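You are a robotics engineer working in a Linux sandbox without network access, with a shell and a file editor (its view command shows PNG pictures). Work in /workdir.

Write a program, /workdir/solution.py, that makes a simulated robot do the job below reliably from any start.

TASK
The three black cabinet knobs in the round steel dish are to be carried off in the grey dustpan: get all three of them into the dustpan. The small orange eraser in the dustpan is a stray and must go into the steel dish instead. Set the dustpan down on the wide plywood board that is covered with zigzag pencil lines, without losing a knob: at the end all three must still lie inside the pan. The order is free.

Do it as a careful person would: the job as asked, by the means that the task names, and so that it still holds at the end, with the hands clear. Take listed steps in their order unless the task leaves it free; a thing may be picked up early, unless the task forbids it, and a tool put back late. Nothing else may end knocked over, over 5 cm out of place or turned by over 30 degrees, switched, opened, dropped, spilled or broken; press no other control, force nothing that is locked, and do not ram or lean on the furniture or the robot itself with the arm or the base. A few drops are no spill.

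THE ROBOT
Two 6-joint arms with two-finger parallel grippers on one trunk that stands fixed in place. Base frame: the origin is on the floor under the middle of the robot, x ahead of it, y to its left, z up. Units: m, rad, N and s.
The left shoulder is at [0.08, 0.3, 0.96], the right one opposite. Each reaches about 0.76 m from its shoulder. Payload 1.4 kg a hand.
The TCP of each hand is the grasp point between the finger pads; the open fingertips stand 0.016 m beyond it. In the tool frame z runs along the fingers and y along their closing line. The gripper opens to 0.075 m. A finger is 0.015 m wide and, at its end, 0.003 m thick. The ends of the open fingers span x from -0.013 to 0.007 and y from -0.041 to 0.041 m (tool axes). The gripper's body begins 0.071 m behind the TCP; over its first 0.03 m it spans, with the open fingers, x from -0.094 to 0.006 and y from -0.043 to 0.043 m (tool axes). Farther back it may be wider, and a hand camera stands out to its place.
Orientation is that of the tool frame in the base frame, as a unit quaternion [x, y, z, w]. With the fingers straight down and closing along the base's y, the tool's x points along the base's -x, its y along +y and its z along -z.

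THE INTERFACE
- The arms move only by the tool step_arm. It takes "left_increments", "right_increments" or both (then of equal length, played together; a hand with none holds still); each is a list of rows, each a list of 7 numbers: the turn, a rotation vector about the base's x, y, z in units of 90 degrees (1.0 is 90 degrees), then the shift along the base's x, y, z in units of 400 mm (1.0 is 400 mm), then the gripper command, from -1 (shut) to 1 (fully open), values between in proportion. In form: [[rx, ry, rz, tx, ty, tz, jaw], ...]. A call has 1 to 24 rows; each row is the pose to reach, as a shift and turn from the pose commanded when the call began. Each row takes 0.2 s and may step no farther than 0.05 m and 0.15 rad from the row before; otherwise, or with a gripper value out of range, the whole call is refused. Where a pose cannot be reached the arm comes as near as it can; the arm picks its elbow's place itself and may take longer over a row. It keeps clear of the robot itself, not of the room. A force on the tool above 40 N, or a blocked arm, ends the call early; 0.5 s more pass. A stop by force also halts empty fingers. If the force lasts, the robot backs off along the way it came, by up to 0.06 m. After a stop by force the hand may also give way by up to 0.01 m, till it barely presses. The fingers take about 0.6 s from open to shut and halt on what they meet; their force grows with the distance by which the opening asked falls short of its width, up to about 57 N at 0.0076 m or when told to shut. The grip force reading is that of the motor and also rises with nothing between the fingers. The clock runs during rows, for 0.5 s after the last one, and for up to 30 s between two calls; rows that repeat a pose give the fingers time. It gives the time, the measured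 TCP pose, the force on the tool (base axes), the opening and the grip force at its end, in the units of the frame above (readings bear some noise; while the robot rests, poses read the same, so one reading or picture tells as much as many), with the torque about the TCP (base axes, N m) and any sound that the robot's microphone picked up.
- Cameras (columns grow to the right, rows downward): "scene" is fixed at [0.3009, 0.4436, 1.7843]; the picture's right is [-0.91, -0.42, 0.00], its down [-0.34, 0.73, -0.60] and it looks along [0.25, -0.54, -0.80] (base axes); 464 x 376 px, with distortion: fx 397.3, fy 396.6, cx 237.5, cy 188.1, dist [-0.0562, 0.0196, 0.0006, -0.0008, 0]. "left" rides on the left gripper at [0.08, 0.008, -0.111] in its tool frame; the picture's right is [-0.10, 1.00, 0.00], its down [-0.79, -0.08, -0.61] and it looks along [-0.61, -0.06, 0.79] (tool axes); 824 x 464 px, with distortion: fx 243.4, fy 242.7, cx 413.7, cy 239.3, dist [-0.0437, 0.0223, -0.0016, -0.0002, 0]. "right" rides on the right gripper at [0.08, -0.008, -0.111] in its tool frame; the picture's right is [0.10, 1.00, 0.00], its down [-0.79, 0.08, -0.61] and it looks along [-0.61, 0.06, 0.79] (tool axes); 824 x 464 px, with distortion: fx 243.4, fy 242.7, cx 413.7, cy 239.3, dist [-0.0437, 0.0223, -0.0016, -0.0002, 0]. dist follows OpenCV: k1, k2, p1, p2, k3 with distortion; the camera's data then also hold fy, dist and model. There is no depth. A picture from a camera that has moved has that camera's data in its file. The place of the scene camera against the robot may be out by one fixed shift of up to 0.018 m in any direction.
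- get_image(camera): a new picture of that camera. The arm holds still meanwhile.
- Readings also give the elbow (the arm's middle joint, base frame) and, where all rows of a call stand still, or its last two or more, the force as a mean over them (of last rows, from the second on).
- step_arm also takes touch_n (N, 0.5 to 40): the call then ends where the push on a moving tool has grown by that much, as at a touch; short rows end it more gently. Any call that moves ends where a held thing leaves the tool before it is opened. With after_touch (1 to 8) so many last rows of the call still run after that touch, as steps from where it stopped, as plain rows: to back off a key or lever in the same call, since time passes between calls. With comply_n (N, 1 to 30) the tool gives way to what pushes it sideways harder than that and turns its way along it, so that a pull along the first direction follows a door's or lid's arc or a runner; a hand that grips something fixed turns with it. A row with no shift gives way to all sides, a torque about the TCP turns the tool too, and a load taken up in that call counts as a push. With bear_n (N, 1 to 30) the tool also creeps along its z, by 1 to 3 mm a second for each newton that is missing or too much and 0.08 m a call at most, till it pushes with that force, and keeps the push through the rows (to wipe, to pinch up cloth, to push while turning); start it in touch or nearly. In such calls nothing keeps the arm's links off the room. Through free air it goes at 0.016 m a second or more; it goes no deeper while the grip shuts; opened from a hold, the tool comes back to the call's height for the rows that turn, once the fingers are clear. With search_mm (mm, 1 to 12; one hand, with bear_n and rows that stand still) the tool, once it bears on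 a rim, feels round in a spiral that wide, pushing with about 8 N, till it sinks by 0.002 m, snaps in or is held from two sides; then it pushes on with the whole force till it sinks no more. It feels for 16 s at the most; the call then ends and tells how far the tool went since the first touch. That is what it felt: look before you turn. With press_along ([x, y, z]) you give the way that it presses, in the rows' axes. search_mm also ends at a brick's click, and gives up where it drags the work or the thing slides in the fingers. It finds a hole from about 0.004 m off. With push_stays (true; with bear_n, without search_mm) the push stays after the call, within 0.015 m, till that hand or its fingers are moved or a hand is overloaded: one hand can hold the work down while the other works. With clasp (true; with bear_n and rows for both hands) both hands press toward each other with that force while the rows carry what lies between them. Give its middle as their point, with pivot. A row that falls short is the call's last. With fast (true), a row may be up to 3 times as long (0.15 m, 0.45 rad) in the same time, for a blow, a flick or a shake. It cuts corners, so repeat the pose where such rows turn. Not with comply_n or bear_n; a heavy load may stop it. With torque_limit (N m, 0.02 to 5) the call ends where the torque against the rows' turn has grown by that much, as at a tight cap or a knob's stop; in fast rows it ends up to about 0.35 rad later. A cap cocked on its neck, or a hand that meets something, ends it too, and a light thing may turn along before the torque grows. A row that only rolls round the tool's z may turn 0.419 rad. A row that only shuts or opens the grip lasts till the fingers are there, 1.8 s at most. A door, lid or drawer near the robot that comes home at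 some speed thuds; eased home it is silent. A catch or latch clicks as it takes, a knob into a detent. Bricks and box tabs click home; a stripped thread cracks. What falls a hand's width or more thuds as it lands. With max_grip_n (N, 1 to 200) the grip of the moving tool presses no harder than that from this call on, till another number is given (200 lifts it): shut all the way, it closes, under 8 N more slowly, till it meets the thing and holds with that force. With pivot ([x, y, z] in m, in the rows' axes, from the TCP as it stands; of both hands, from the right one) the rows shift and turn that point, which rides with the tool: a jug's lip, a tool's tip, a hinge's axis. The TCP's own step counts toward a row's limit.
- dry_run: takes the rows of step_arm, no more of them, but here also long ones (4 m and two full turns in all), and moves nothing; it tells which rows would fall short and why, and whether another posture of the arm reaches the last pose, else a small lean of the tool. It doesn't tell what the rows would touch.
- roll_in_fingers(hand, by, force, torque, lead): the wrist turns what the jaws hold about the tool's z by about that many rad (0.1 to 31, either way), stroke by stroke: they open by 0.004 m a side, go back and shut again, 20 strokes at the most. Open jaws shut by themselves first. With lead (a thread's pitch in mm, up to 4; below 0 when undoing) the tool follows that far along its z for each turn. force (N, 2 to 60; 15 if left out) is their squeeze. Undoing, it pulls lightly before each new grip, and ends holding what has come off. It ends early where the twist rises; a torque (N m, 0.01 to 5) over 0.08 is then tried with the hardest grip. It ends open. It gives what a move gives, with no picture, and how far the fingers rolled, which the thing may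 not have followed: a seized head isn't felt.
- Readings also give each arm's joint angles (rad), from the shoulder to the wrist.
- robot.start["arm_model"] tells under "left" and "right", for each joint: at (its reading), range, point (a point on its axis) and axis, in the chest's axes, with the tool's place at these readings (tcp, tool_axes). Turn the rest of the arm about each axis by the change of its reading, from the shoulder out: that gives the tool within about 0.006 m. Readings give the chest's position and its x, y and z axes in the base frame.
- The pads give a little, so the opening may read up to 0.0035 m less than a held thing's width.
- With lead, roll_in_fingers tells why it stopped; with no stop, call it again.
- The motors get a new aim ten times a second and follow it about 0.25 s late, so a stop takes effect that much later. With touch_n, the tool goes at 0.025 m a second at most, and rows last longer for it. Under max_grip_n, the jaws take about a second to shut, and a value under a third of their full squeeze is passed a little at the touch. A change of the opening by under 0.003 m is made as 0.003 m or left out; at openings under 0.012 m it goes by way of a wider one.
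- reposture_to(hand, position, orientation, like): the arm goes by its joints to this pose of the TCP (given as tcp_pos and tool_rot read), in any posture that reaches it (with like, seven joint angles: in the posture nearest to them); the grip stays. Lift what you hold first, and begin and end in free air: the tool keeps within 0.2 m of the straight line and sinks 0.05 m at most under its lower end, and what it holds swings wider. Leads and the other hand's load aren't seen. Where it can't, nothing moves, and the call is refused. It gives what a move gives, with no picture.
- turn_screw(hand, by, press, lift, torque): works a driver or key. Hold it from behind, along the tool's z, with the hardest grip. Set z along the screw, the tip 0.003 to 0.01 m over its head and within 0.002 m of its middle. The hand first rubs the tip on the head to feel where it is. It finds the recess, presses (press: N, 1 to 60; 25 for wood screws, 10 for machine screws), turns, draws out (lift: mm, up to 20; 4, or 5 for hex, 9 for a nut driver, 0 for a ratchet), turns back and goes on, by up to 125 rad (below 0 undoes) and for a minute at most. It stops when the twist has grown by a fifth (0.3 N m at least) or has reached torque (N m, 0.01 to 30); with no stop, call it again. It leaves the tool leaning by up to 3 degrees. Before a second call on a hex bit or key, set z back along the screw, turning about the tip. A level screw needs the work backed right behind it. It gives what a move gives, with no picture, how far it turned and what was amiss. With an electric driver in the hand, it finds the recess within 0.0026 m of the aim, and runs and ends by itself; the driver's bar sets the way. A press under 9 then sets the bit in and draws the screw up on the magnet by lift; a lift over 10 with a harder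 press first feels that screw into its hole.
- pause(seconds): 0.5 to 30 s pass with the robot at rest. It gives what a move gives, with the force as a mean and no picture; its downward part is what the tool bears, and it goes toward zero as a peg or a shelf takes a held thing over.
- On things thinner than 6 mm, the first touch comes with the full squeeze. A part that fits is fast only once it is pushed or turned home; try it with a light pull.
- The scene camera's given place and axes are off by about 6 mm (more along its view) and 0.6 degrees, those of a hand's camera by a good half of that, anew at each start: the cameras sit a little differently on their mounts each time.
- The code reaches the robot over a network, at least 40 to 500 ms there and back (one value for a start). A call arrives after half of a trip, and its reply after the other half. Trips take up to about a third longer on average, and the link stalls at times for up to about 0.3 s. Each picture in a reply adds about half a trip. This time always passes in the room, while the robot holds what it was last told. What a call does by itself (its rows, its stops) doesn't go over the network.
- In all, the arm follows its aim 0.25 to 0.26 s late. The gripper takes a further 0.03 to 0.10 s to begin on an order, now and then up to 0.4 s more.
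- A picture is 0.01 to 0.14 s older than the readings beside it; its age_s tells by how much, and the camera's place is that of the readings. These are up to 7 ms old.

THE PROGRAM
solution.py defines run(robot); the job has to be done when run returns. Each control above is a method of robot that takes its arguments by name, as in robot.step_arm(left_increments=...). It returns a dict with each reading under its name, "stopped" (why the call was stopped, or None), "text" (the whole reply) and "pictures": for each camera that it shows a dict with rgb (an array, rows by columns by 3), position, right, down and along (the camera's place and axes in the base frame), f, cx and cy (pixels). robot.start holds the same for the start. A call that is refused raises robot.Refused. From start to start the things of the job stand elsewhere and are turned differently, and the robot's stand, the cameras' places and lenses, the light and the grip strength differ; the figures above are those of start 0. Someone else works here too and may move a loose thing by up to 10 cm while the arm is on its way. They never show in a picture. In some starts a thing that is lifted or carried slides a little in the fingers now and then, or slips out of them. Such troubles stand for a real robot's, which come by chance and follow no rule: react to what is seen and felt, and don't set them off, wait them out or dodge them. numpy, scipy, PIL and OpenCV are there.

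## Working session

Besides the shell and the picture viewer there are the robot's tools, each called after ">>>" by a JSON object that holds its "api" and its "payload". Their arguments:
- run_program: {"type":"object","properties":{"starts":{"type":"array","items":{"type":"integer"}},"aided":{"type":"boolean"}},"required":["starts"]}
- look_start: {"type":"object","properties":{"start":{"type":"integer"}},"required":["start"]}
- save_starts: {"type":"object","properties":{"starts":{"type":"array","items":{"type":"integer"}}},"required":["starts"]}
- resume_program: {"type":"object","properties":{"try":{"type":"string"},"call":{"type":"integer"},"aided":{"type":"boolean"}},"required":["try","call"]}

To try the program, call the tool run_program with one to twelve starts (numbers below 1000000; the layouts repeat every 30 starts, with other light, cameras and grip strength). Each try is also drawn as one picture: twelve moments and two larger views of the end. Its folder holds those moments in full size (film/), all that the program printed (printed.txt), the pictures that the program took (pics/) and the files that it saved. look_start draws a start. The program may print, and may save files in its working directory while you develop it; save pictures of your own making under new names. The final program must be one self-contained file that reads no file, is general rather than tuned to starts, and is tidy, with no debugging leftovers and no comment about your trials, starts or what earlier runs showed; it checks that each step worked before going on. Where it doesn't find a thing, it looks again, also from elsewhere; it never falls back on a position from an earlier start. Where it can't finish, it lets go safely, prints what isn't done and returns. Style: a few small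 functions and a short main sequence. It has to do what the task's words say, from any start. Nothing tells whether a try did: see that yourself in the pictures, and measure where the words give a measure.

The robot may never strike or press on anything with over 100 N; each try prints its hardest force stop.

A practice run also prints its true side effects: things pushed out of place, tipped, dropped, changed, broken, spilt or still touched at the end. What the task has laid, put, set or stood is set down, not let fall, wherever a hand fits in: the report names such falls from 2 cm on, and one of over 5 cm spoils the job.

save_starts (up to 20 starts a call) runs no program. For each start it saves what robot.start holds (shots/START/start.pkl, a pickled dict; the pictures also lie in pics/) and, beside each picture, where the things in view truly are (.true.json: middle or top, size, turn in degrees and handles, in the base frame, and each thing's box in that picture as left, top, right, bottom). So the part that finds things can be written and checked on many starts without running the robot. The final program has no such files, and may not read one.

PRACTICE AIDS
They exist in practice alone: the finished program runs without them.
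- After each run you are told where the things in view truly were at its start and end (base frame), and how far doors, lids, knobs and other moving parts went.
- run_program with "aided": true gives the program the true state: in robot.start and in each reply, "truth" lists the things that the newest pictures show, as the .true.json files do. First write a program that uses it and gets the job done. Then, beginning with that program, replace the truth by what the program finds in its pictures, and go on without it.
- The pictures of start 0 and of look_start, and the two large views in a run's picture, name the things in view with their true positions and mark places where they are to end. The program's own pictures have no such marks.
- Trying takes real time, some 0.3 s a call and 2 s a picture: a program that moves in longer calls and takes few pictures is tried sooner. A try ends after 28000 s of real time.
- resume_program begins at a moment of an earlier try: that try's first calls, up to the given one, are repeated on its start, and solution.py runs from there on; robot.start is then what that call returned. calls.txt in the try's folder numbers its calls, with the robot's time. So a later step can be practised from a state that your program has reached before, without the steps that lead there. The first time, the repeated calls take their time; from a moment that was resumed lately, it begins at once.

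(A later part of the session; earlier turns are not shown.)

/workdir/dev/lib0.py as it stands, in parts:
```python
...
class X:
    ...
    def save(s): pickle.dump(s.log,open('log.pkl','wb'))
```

```bash
cd /workdir; ls runs/003_start0 runs/003_start0/pics | head -70 | tr '\n' ' '; head -60 runs/003_start0/printed.txt | cut -c1-220; python3 -c "
import pickle
from PIL import Image, ImageDraw
L=pickle.load(open('runs/003_start0/log.pkl','rb'))
print([(i,o['cam']) for i,o in enumerate(L)])
def sheet(ids,name):
    im=Image.new('RGB',(824*2,464*((len(ids)+1)//2)))
    for k,i in enumerate(ids):
        p=Image.fromarray(L[i]['pictures'][L[i]['cam']]['rgb']); ImageDraw.Draw(p).text((5,5),str(i),fill=(255,0,0)); im.paste(p,((k%2)*824,(k//2)*464))
    im.save(name)
sheet([1,2,4,6,8,12],'dev/z.png')
"
```

```text
runs/003_start0: calls.txt film film.png log.pkl pics printed.txt solution.py  runs/003_start0/pics: 000_left.json 000_left.png 000_right.json 000_right.png 000_scene.json 000_scene.png 003_scene.json 003_scene.png 006_left.json 006_left.png 010_right.json 010_right.png 011_scene.json 011_scene.png 014_left.json 014_left.png 015_right.json 015_right.png 019_left.json 019_left.png 020_right.json 020_right.png 023_left.json 023_left.png 024_right.json 024_right.png 028_left.json 028_left.png 029_right.json 029_right.png 032_left.json 032_left.png 033_right.json 033_right.png 037_left.json 037_left.png 038_right.json 038_right.png 042_left.json 042_left.png 043_right.json 043_right.png 046_right.json 046_right.png 047_left.json 047_left.png 048_scene.json 048_scene.png 051_right.json 051_right.png 052_left.json 052_left.png 053_scene.json 053_scene.png 056_right.json 056_right.png 057_left.json 057_left.png 058_scene.json 058_scene.png  -> [0.3061 0.2979 1.    ] None
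1.5 left [0.3047 0.2973 0.9958] [-0.016 -0.006 -1.   ] F [-0.6, 0.3, -3.4] T [0.0, -0.08, -0.04] w 0.075 0.0 None []
 -> [ 0.38   -0.3027  1.    ] None
3.0 right [ 0.379  -0.3022  0.9949] [-0.03  -0.004 -1.   ] F [-3.9, -0.5, -3.0] T [0.03, -0.1, 0.05] w 0.075 0.0 None []
time_s: 3.0
left_tcp_pos: [0.3049, 0.2978, 0.9959]
left_tool_rot: [-0.001, 1.0, -0.003, -0.008]
left_force: [0.4, -0.5, -1.3]
left_wrist_torque: [0.0, 0.04, 0.02]
left_grip_width: 0.075
left_finger_force: 0.1
left_joint angles: [0.003, 0.079, 0.0, 1.682, 1.395, 1.566, 0.007]
left_elbow: [0.101, 0.2999, 1.223]
right_tcp_pos: [0.379, -0.3022, 0.9949]
right_tool_rot: [0.0, 1.0, -0.002, -0.015]
right_force: [-3.9, -0.5, -3.0]
right_wrist_torque: [0.03, -0.1, 0.05]
right_grip_width: 0.075
right_finger_force: 0.0
right_joint angles: [-0.003, 0.387, 0.0, 1.307, 1.477, 1.576, -0.003]
right_elbow: [0.1801, -0.3, 1.2041]
right joints allow a turn about the tool's z of: [2.094, -2.094]
chest position: [0.0001, 0.0001, 0.9602]
chest axes: [[1.0, 0.0, 0.0], [0.0, 1.0, 0.0], [0.0, 0.0, 1.0]]
 -> [0.45 0.28 1.1 ] [ 0.423  0.    -0.906]
5.4 left [0.4502 0.2819 1.1057] [ 0.442 -0.002 -0.897] F [5.8, -0.4, 5.0] T [0.05, 0.1, -0.05] w 0.075 0.0 None []
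 -> [0.45 0.28 1.1 ] [ 0.423  0.    -0.906]
6.4 left [0.4498 0.2799 1.1014] [ 0.429 -0.001 -0.903] F [-7.3, 1.0, -5.0] T [0.01, -0.04, -0.03] w 0.075 0.1 None []
 -> [ 0.45 -0.28  1.1 ] [ 0.423  0.    -0.906]
8.5 right [ 0.4501 -0.2824  1.1025] [ 0.424 -0.    -0.906] F [0.9, -0.6, -0.1] T [0.0, 0.09, 0.06] w 0.075 0.1 None []
 -> [ 0.45 -0.28  1.1 ] [ 0.423  0.    -0.906]
9.4 right [ 0.4521 -0.2797  1.1   ] [ 0.425  0.    -0.905] F [7.2, -0.7, 5.6] T [-0.01, 0.11, 0.05] w 0.075 0.1 None []
taken dict_keys(['stopped', 'text', 'taken', 'truth', 'pictures', 'tag', 'cam'])
 -> [0.44 0.14 1.08] [ 0.397 -0.145 -0.906]
12.0 left [0.4406 0.1384 1.0792] [ 0.386 -0.139 -0.912] F [5.3, -1.3, 3.1] T [-0.01, 0.08, 0.01] w 0.075 0.1 None []
 -> [0.44 0.14 1.08] [ 0.397 -0.145 -0.906]
12.9 left [0.4414 0.1393 1.0746] [ 0.387 -0.139 -0.912] F [4.9, -2.0, 3.0] T [0.03, 0.04, -0.02] w 0.075 0.0 None []
 -> [0.5  0.24 1.02] [ 0.423  0.    -0.906]
15.2 left [0.4991 0.2431 1.0296] [ 0.439 -0.002 -0.899] F [1.3, -1.0, 2.0] T [0.02, 0.09, -0.05] w 0.075 0.0 None []
 -> [0.5  0.24 1.02] [ 0.423  0.    -0.906]
16.2 left [0.5002 0.2402 1.0216] [ 0.433 -0.002 -0.901] F [1.6, -0.3, 2.7] T [-0.01, 0.07, -0.03] w 0.075 0.2 None []
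 -> [0.54 0.24 0.99] [ 0.5    0.    -0.866]
18.0 left [0.5396 0.2374 0.9901] [ 0.5   -0.001 -0.866] F [3.4, 0.2, 3.6] T [-0.04, 0.07, 0.01] w 0.075 0.1 None []
 -> [0.54 0.24 0.99] [ 0.5    0.    -0.866]
18.9 left [0.54   0.2395 0.9865] [ 0.493  0.002 -0.87 ] F [1.0, -0.8, 0.9] T [-0.09, 0.07, 0.04] w 0.075 0.0 None []
 -> [0.54 0.1  1.02] [ 0.47  -0.171 -0.866]
21.6 left [0.5422 0.1005 1.0195] [ 0.475 -0.167 -0.864] F [5.2, -2.0, 3.7] T [0.03, 0.1, 0.02] w 0.075 0.1 None []
 -> [0.54 0.1  1.02] [ 0.47  -0.171 -0.866]
22.6 left [0.5399 0.1013 1.0135] [ 0.459 -0.162 -0.874] F [10.5, -3.5, 5.2] T [0.04, 0.05, 0.0] w 0.075 0.1 None []
 -> [0.58 0.1  1.  ] [ 0.606 -0.107 -0.788]
24.6 left [0.5786 0.0983 0.9959] [ 0.598 -0.117 -0.793] F [6.9, -3.3, 2.9] T [0.07, 0.09, -0.08] w 0.075 0.1 None []
 -> [0.58 0.1  1.  ] [ 0.606 -0.107 -0.788]
25.5 left [0.5798 0.1009 0.9996] [ 0.605 -0.103 -0.79 ] F [-8.4, 3.4, -5.7] T [-0.04, -0.09, -0.03] w 0.075 0.1 None []
 -> [0.5  0.2  1.04] [ 0.492 -0.087 -0.866]
28.8 left [0.5025 0.1989 1.0441] [ 0.5   -0.065 -0.864] F [3.7, -0.2, 0.5] T [0.08, -0.07, -0.03] w 0.075 0.2 None []
 -> [0.5  0.2  1.04] [ 0.492 -0.087 -0.866]
29.7 left [0.4987 0.2012 1.0391] [ 0.483 -0.088 -0.871] F [4.4, -1.2, 2.9] T [0.07, 0.07, -0.01] w 0.075 0.1 None []
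 -> [0.45 0.28 1.1 ] [ 0.423  0.    -0.906]
32.8 left [0.4491 0.2782 1.1016] [ 0.422 -0.021 -0.906] F [-5.3, 0.3, -6.5] T [0.0, -0.12, 0.1] w 0.075 0.1 None []
 -> [0.45 0.28 1.1 ] [ 0.423  0.    -0.906]
[(0, 'scene'), (1, 'left'), (2, 'right'), (3, 'scene'), (4, 'left'), (5, 'right'), (6, 'left'), (7, 'right'), (8, 'left'), (9, 'right'), (10, 'left'), (11, 'right'), (12, 'left'), (13, 'right'), (14, 'left'), (15, 'right'), (16, 'left'), (17, 'right'), (18, 'right'), (19, 'left'), (20, 'scene'), (21, 'right'), (22, 'left'), (23, 'scene'), (24, 'right'), (25, 'left'), (26, 'scene'), (27, 'right'), (28, 'left'), (29, 'scene'), (30, 'right'), (31, 'left'), (32, 'scene'), (33, 'right'), (34, 'right'), (35, 'right'), (36, 'right')]
```

View /workdir/dev/z.png

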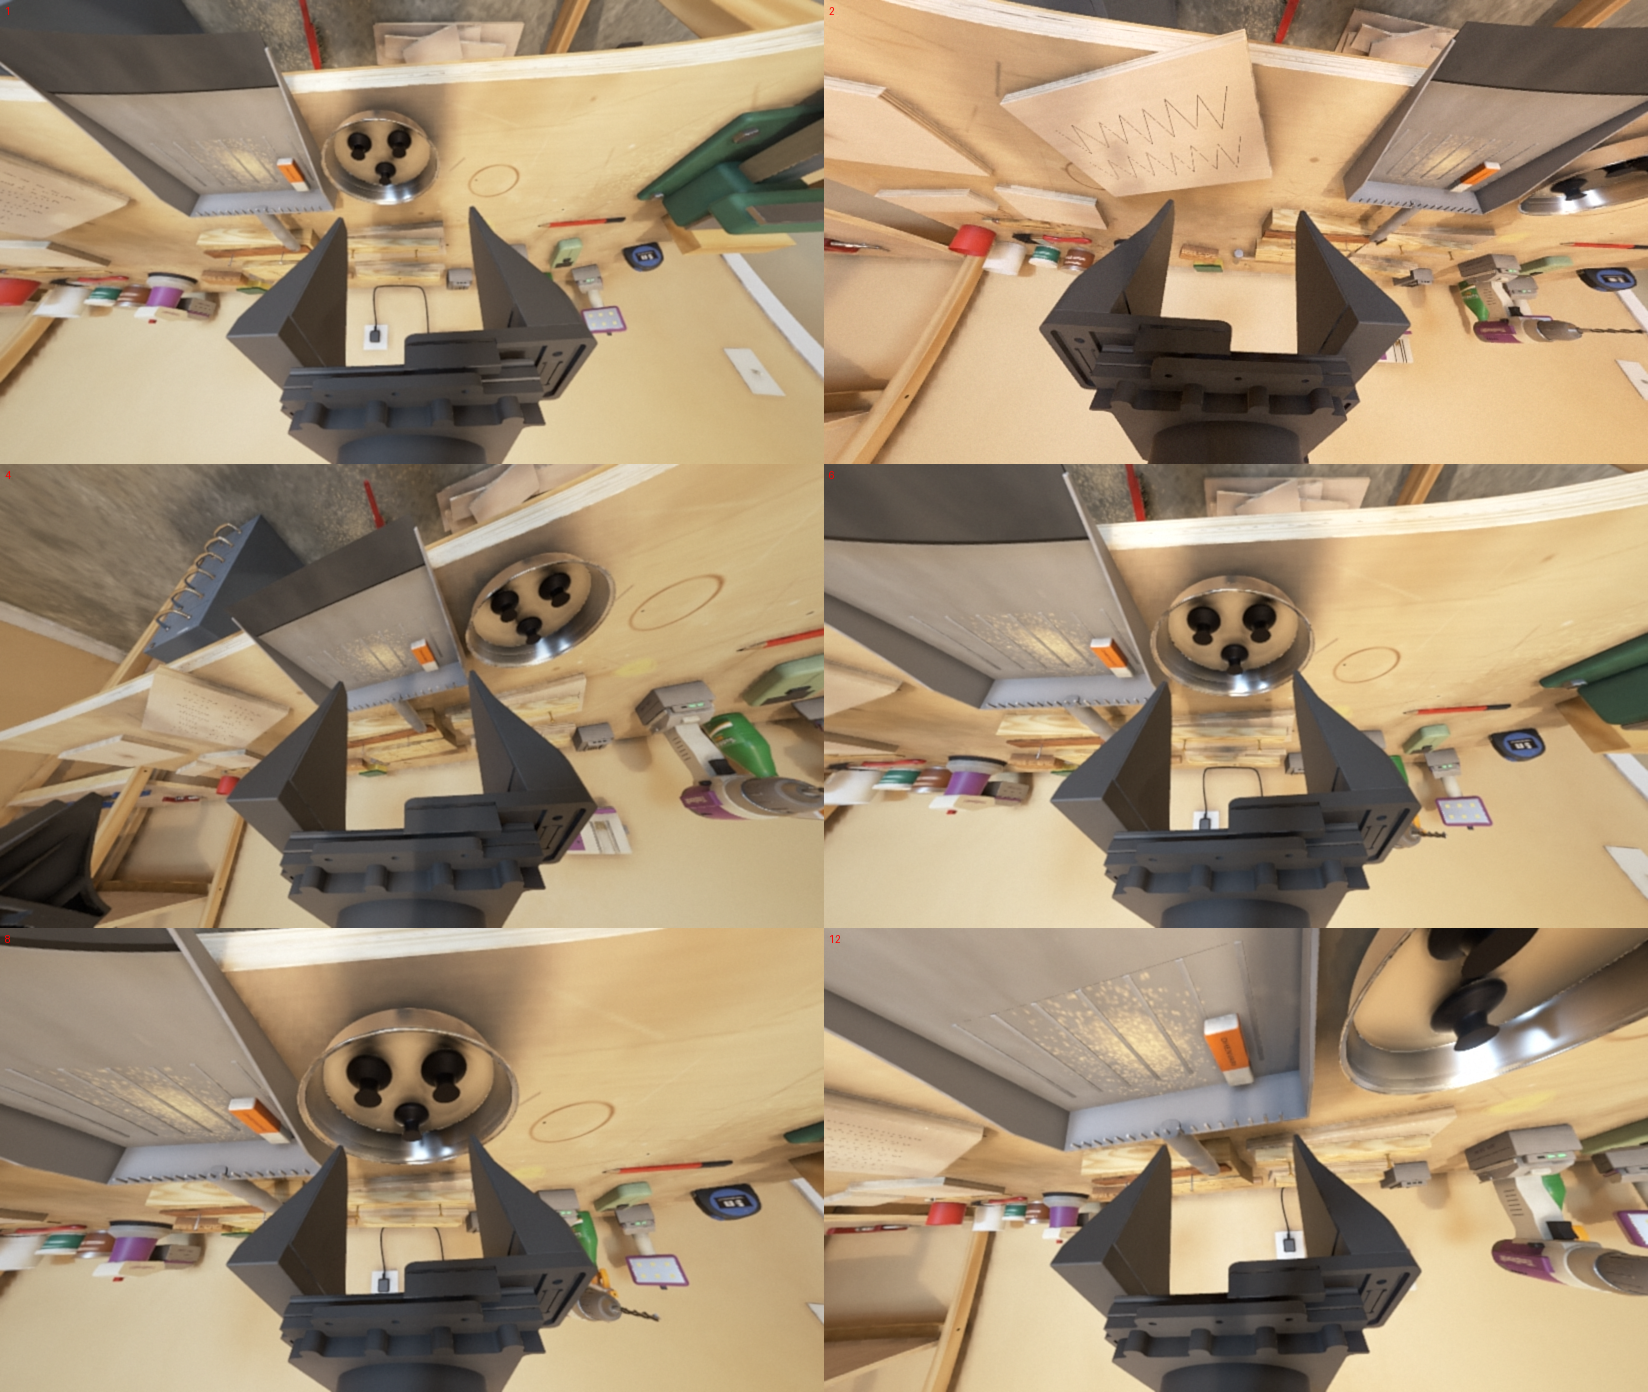

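```bash
cd /workdir; cat > dev/cam.py <<'EOF'
import numpy as np, cv2, pickle
from scipy.spatial.transform import Rotation as Rot
def KD(p): return np.array([[p['f'],0,p['cx']],[0,p['fy'],p['cy']],[0,0,1.]]),np.array(p['dist'],float)
def Rc(p):
    M=np.array([p['right'],p['down'],p['along']]).T
    return Rot.from_matrix(M).as_matrix()
def proj(p,X,R=None,C=None):
    R=Rc(p) if R is None else R; C=p['position'] if C is None else C
    Xc=(np.asarray(X,float).reshape(-1,3)-C)@R
    K,D=KD(p)
    return cv2.projectPoints(Xc,np.zeros(3),np.zeros(3),K,D)[0].reshape(-1,2)
EOF
cat > dev/t2.py <<'EOF'
from cam import *
L=pickle.load(open('../runs/003_start0/log.pkl','rb'))
print(L[1]['truth'])
for i in [1,4,6,8,10,12,14,16,2,18,21,24,27,30]:
    o=L[i]; p=o['pictures'][o['cam']]
    out=[]
    tr=o['truth']
    for t in tr:
        if t['name'] in('cabinet knob','eraser') and 'box' in t:
            b=t['box']; out.append((np.round(proj(p,t['centre'])[0]),b))
    print(i,out[:4])
EOF
cd dev; python3 t2.py | cut -c1-900
```

```text
[{'name': 'cabinet knob', 'centre': [0.54, 0.265, 0.926], 'size': [0.031, 0.031, 0.025], 'yaw': 0.0, 'tilt': 0, 'foot_top_z': [0.914, 0.939]}, {'name': 'dustpan', 'centre': [0.598, 0.03, 0.932], 'size': [0.343, 0.245, 0.064], 'yaw': -180.0, 'tilt': 0, 'foot_top_z': [0.9, 0.964], 'handles': [[0.717, 0.03, 0.949]]}, {'name': 'cabinet knob', 'centre': [0.54, 0.215, 0.926], 'size': [0.031, 0.031, 0.025], 'yaw': 0.0, 'tilt': 0, 'foot_top_z': [0.914, 0.939]}, {'name': 'eraser', 'centre': [0.6, 0.1, 0.909], 'size': [0.062, 0.022, 0.012], 'yaw': 0.0, 'tilt': 0, 'foot_top_z': [0.903, 0.915]}, {'name': 'steel parts dish', 'centre': [0.565, 0.24, 0.921], 'size': [0.15, 0.146, 0.042], 'yaw': 0.0, 'tilt': 0, 'foot_top_z': [0.9, 0.942]}, {'name': 'cabinet knob',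 'centre': [0.59, 0.24, 0.926], 'size': [0.031, 0.031, 0.025], 'yaw': 0.0, 'tilt': 0, 'foot_top_z': [0.914, 0.939]}, {'name': 'dustpan', 'top'
1 []
4 []
6 []
8 []
10 []
12 []
14 []
16 []
2 []
18 []
21 []
24 []
27 []
30 []
```

```bash
cd /workdir; cat > dev/t2.py <<'EOF'
from cam import *
from PIL import Image, ImageDraw
L=pickle.load(open('../runs/003_start0/log.pkl','rb'))
ims=[]
for i,box in [(8,(200,40,560,240)),(12,(260,0,720,255)),(24,(150,0,600,250)),(21,(250,0,700,250))]:
    o=L[i]; p=o['pictures'][o['cam']]
    sc=900/(box[2]-box[0])
    im=Image.fromarray(p['rgb']).crop(box).resize((900,500),Image.BICUBIC); d=ImageDraw.Draw(im)
    for t in L[1]['truth']:
        if t['name'] in('cabinet knob','eraser'):
            for z in t['foot_top_z']:
                u=(proj(p,[*t['centre'][:2],z])[0]+.5-box[:2])*sc; d.ellipse([*(u-2),*(u+2)],fill=(0,255,0))
    a=np.linspace(0,6.28,40)
    for u in proj(p,np.c_[.565+.074*np.cos(a),.24+.074*np.sin(a),0*a+.942]):
        u=(u+.5-box[:2])*sc; d.ellipse([*(u-1),*(u+1)],fill=(255,0,0))
    ims.append(im.rotate(180))
im=Image.new('RGB',(1800,1000))
for k,a in enumerate(ims): im.paste(a,((k%2)*900,(k//2)*500))
im.save('z.png')
EOF
cd dev; python3 t2.py | cut -c1-900
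```

```text
(no output)
```

View /workdir/dev/z.png

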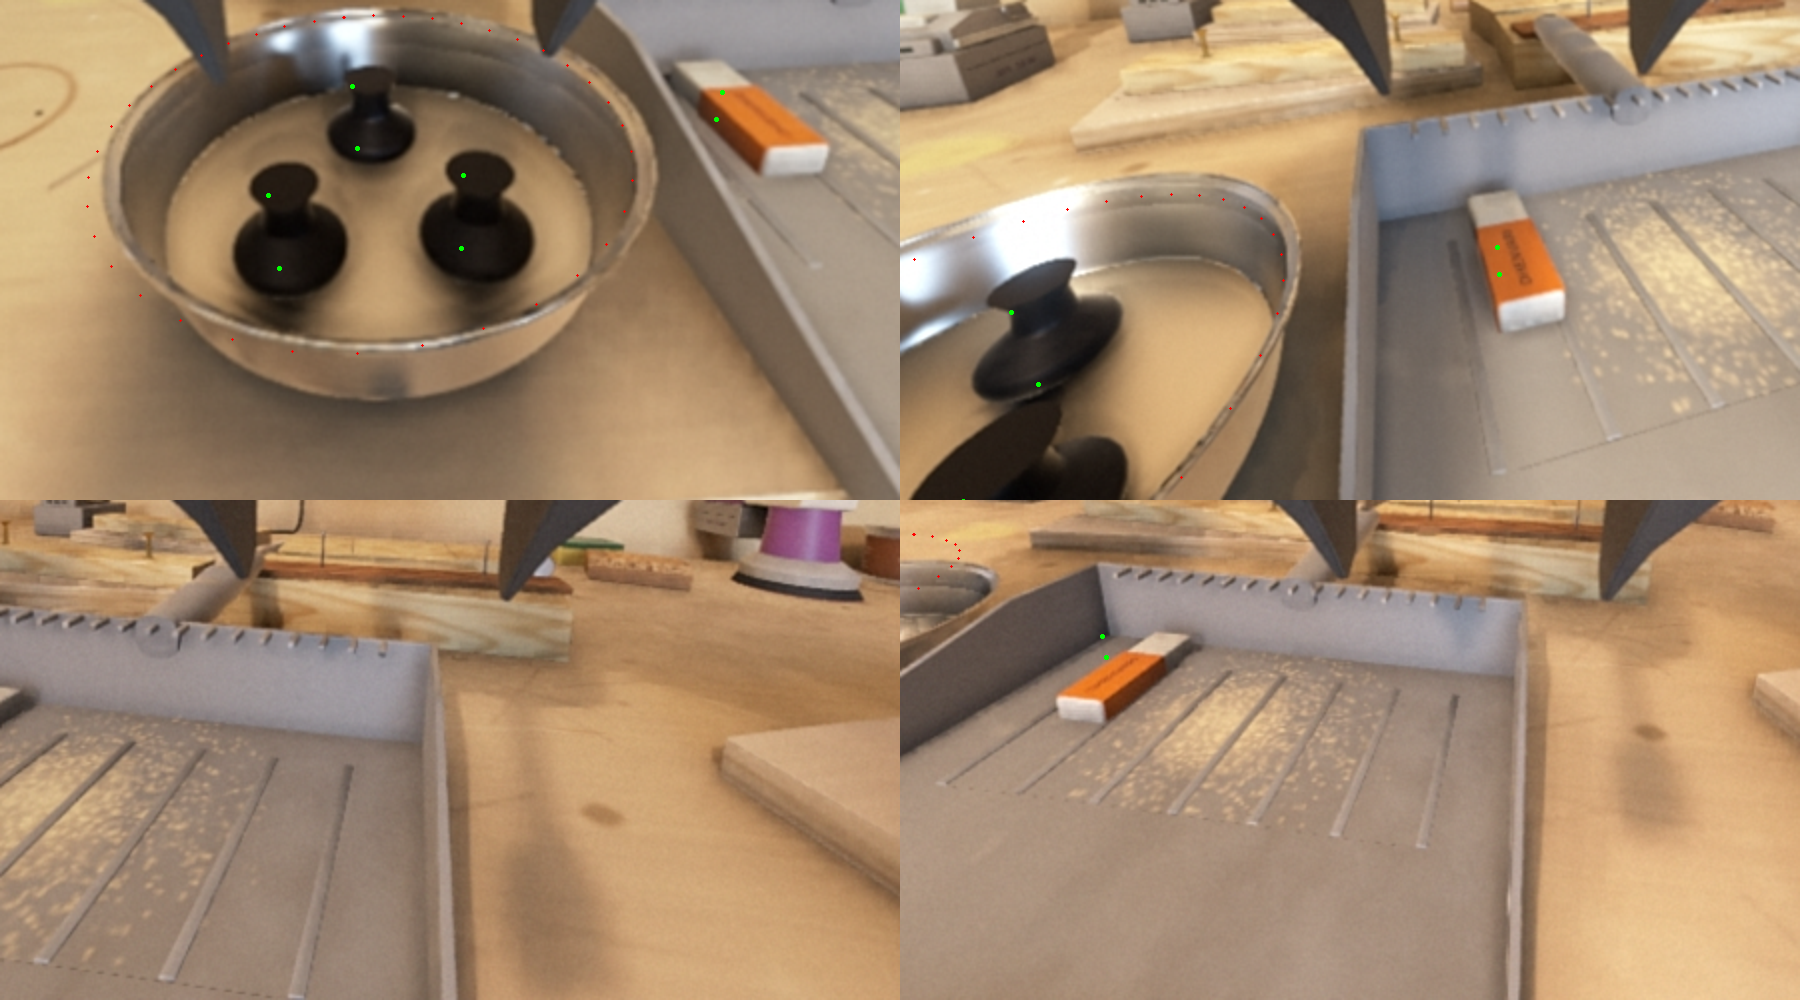

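```bash
cd /workdir; cat > dev/zoom.py <<'EOF'
import sys,pickle,numpy as np
from PIL import Image, ImageDraw
def zoom(rgb,box,sc,grid=20):
    im=Image.fromarray(rgb).crop(box); im=im.resize((int(im.width*sc),int(im.height*sc)),Image.BICUBIC); d=ImageDraw.Draw(im)
    if grid:
      for x in range((box[0]//grid+1)*grid,box[2],grid):
        for y in range((box[1]//grid+1)*grid,box[3],grid):
            u,v=(x+.5-box[0])*sc,(y+.5-box[1])*sc; d.point([(u,v),(u+1,v),(u-1,v),(u,v+1),(u,v-1)],fill=(0,0,255))
        d.text(((x+.5-box[0])*sc-8,0),str(x),fill=(0,0,255))
      for y in range((box[1]//grid+1)*grid,box[3],grid): d.text((0,(y+.5-box[1])*sc-5),str(y),fill=(0,0,255))
    return im
EOF
cd dev; python3 -c "
from zoom import *
L=pickle.load(open('../runs/003_start0/log.pkl','rb'))
a=zoom(L[4]['pictures']['left']['rgb'],(220,40,640,280),3.5)
b=zoom(L[18]['pictures']['right']['rgb'],(260,0,680,240),3.5)
im=Image.new('RGB',(1470,1680)); im.paste(a,(0,0)); im.paste(b,(0,840)); im.save('z.png')"
```

```text
(no output)
```

View /workdir/dev/z.png

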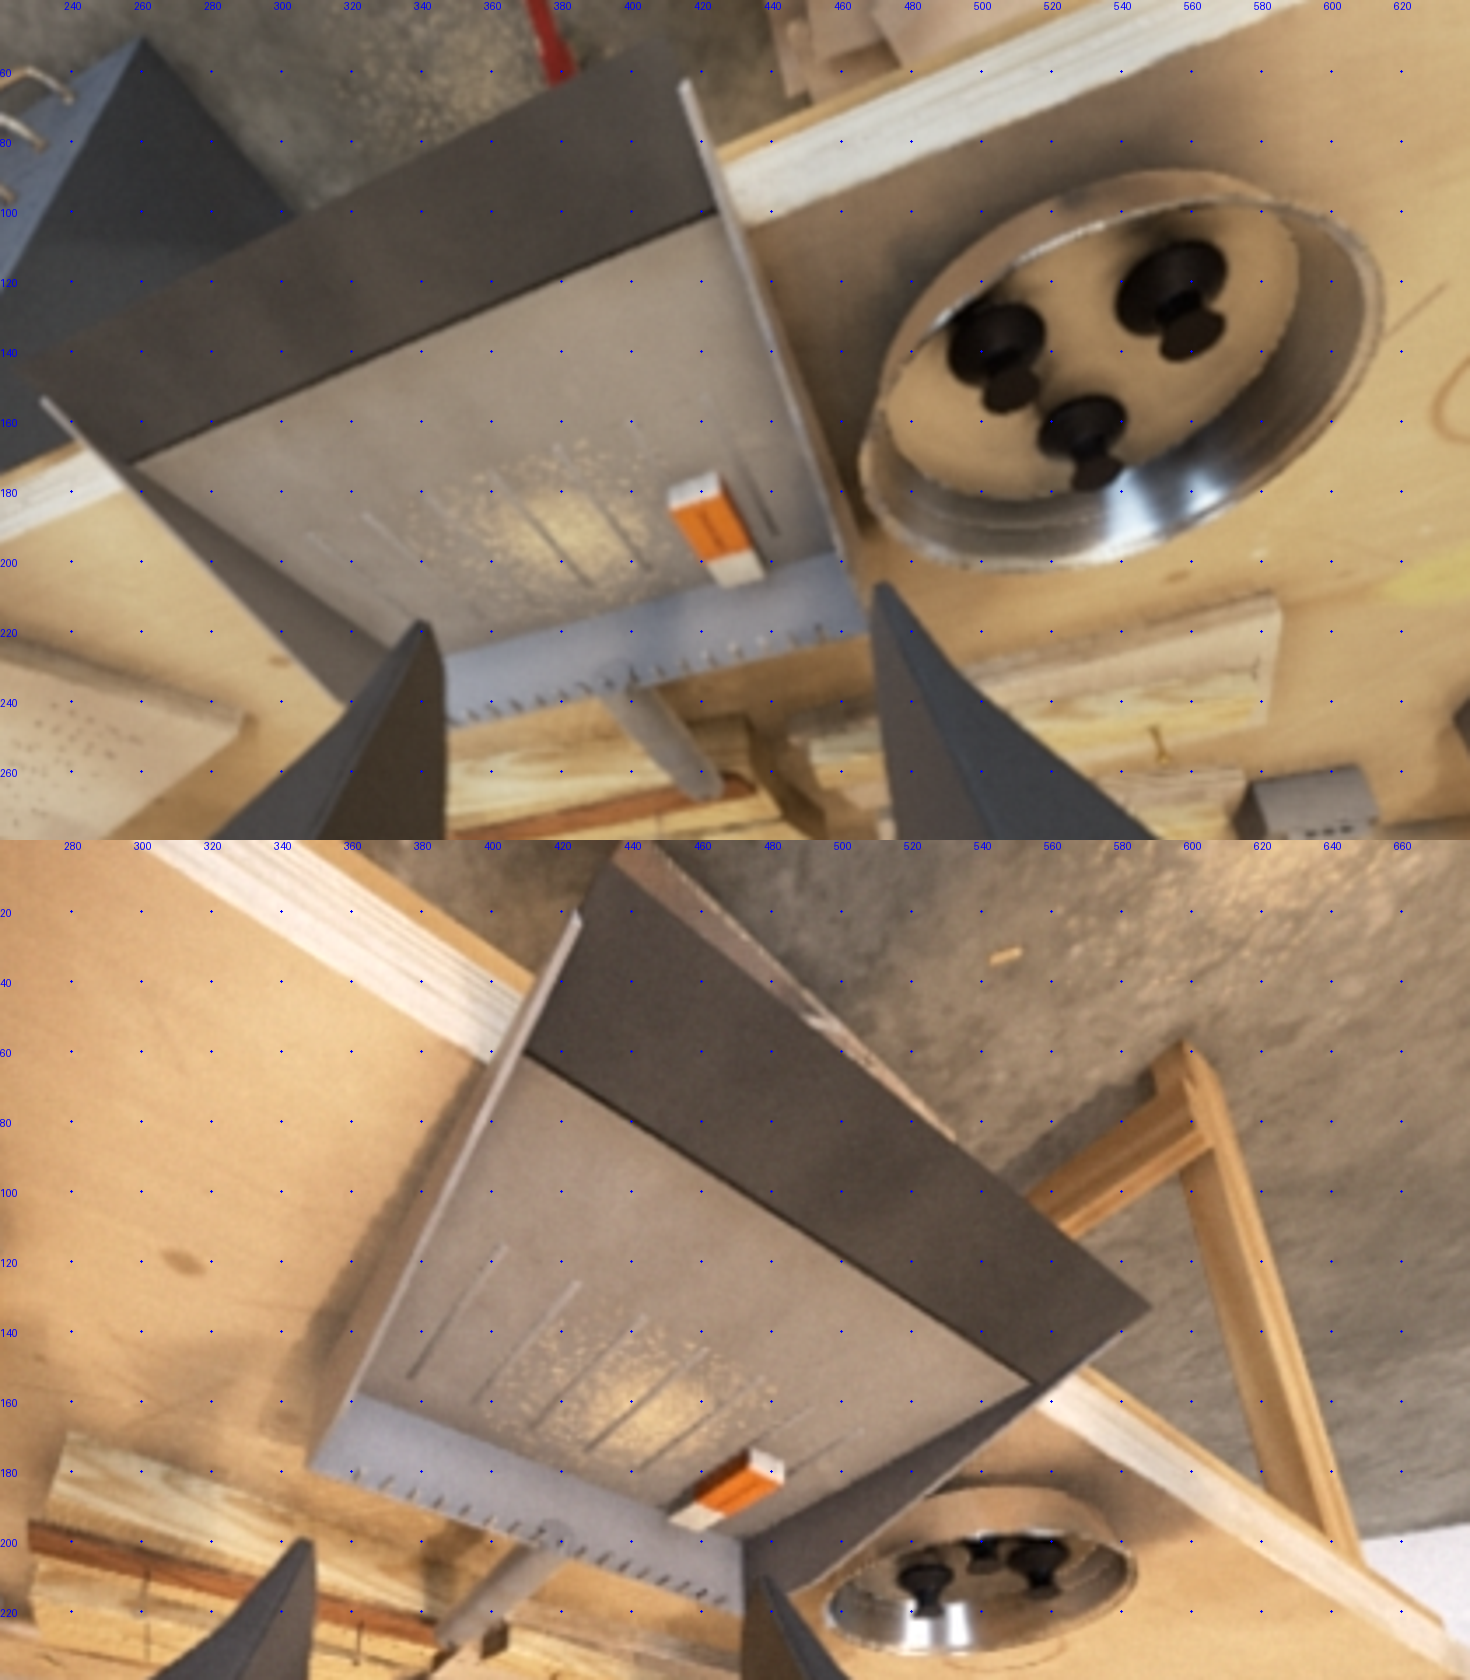

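```bash
cd /workdir/dev; python3 -c "
from zoom import *
L=pickle.load(open('../runs/003_start0/log.pkl','rb'))
a=zoom(L[1]['pictures']['left']['rgb'],(0,10,460,260),3.2)
b=zoom(L[2]['pictures']['right']['rgb'],(480,10,824,260),3.2)
c=zoom(L[14]['pictures']['left']['rgb'],(200,0,660,300),3.2)
im=Image.new('RGB',(1472,1600)); im.paste(a,(0,0)); im.paste(b,(0,800));  im.save('z.png')"
```

```text
(no output)
```

View /workdir/dev/z.png

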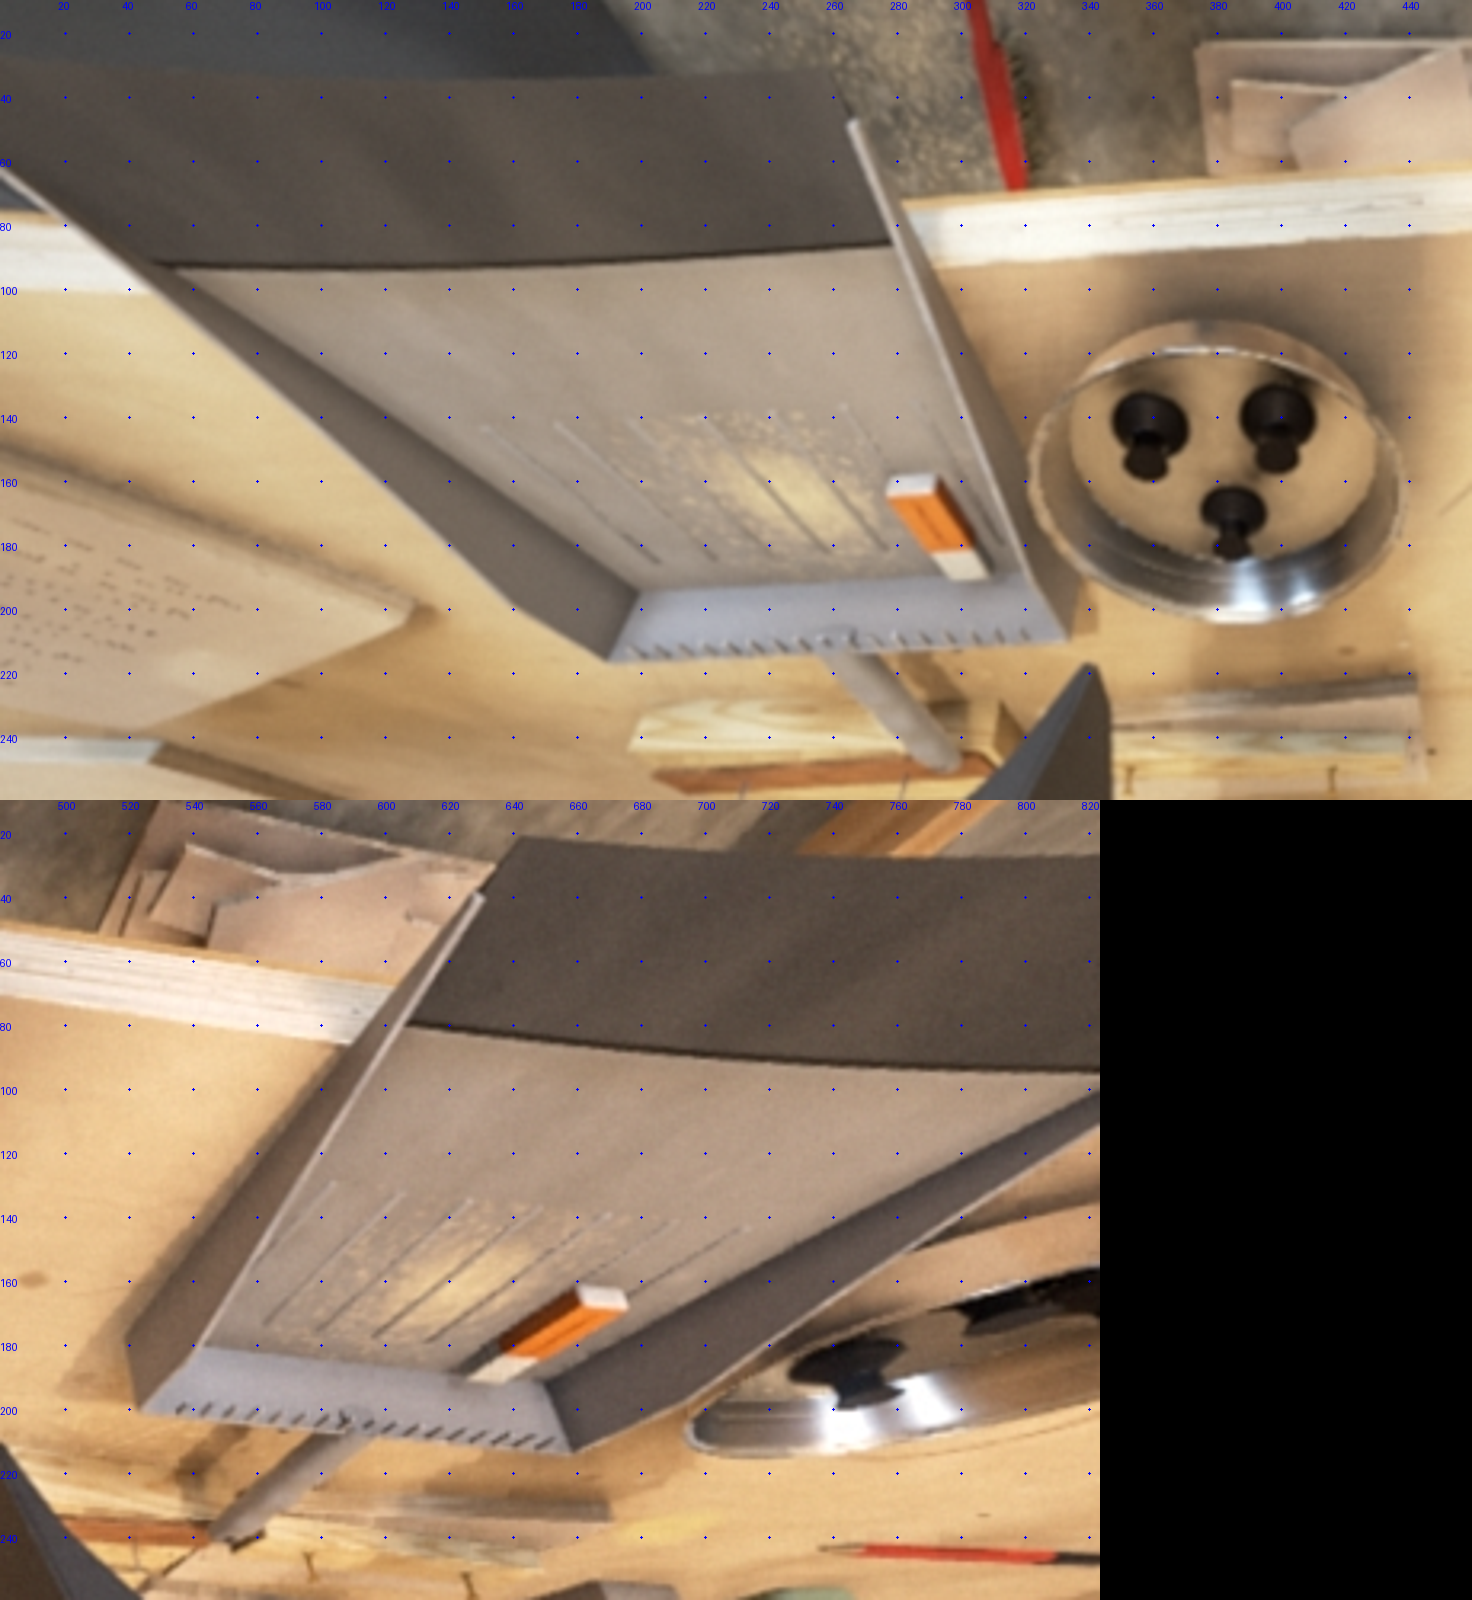

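```bash
cd /workdir/dev; cat > ba.py <<'EOF'
from cam import *
from scipy.optimize import least_squares
L=pickle.load(open('../runs/003_start0/log.pkl','rb'))
obs={1:dict(lipL=(258.3,30.8),frL=(266,48),rdR=(54,93),knR=(159,198),btR=(189.5,216),bfR=(199,194.5),btL=(334,209),A=(398.5,152.3),B=(357.6,154.2),C=(384.8,180.4),e1=(277,164.2),e2=(292.6,163.6),e3=(295.4,191.4),e4=(309,190)),
2:dict(lipR=(642,21),frR=(629.2,40.1),btR=(522.6,200.1),boR=(518.9,177.6),btL=(658.6,213.6),bfL=(649.8,190.4),knL=(695,196.4),e1=(663.9,167.3),e2=(675.4,168.3),e3=(625.8,190.4),e4=(636.7,191.7)),
4:dict(lipL=(410.4,50.1),frL=(415.5,65.2),frR=(232.6,154.4),rdR=(257.5,172),bfL=(458,197),btL=(467.5,219.8),A=(560.4,135.2),B=(508,149.8),C=(533,175),e1=(411.2,183.2),e2=(425.5,179.5),e3=(425,207.5),e4=(437.8,204.6)),
18:dict(lipL=(588,132.6),lipR=(434.4,5.2),frR=(424,22.4),btR=(347.8,178.4),bfL=(471.5,199.2),btL=(472.4,221.2),rdL=(553.8,155.5),e1=(474,178),e2=(483.2,182.4),e3=(450.6,193.8),e4=(459,197))}
names=['lip','fr','rd','kn','bt','bf','bo']
init=np.array([[-.1335,.1225,.001],[-.12,.12,.008],[-.08,.115,.004],[.04,.108,.045],[.075,.105,.045],[.073,.103,.003],[.075,.105,0]])
known=dict(A=(.54,.265,.939),B=(.54,.215,.939),C=(.59,.24,.939),e1=(.569,.089,.915),e2=(.569,.111,.915),e3=(.631,.089,.915),e4=(.631,.111,.915))
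ids=list(obs)
def f(x):
    M=x[:21].reshape(7,3); r=[]
    for k,i in enumerate(ids):
        p=L[i]['pictures'][L[i]['cam']]; d=x[21+6*k:27+6*k]
        R=Rot.from_rotvec(d[:3]).as_matrix()@Rc(p); C=p['position']+d[3:]
        for n,uv in obs[i].items():
            X=known[n] if n in known else M[names.index(n[:-1])]*[1,1 if n[-1]=='L' else -1,1]+[.56,.03,.9]
            r+=list(proj(p,X,R,C)[0]-uv)
    r+=list((M[0]-init[0])*1000)+[M[6,2]*1000,(M[5,2]-.003)*1000,(M[6,0]-M[4,0])*100,(M[3,2]-M[4,2])*1000]
    return np.array(r)
s=least_squares(f,np.r_[init.ravel(),np.zeros(24)],loss='soft_l1')
print(np.sqrt(np.mean(s.fun**2)))
for n,m in zip(names,s.x[:21].reshape(7,3)): print(n,m.round(4))
for k,i in enumerate(ids):
    d=s.x[21+6*k:27+6*k]; p=L[i]['pictures'][L[i]['cam']]
    ax=Rc(p); 
    print(i,L[i]['cam'],np.degrees(d[:3]).round(2),(d[3:]*1000).round(1))
EOF
python3 ba.py
```

```text
0.7125255618955281
lip [-0.1333  0.1206  0.001 ]
fr [-0.1215  0.121   0.0045]
rd [-0.0832  0.1297 -0.0033]
kn [0.0303 0.1196 0.0469]
bt [0.0815 0.1206 0.0469]
bf [0.0747 0.113  0.0049]
bo [0.0841 0.1197 0.    ]
1 left [-0.91  0.53  2.32] [-0.3  1.4  2. ]
2 right [-0.22 -3.76  0.62] [-4.2  2.9  1. ]
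4 left [-0.13  0.91  2.35] [-0.8 -0.7  1.5]
18 right [ 0.8  -2.82  1.15] [-3.   7.5  5.2]
```

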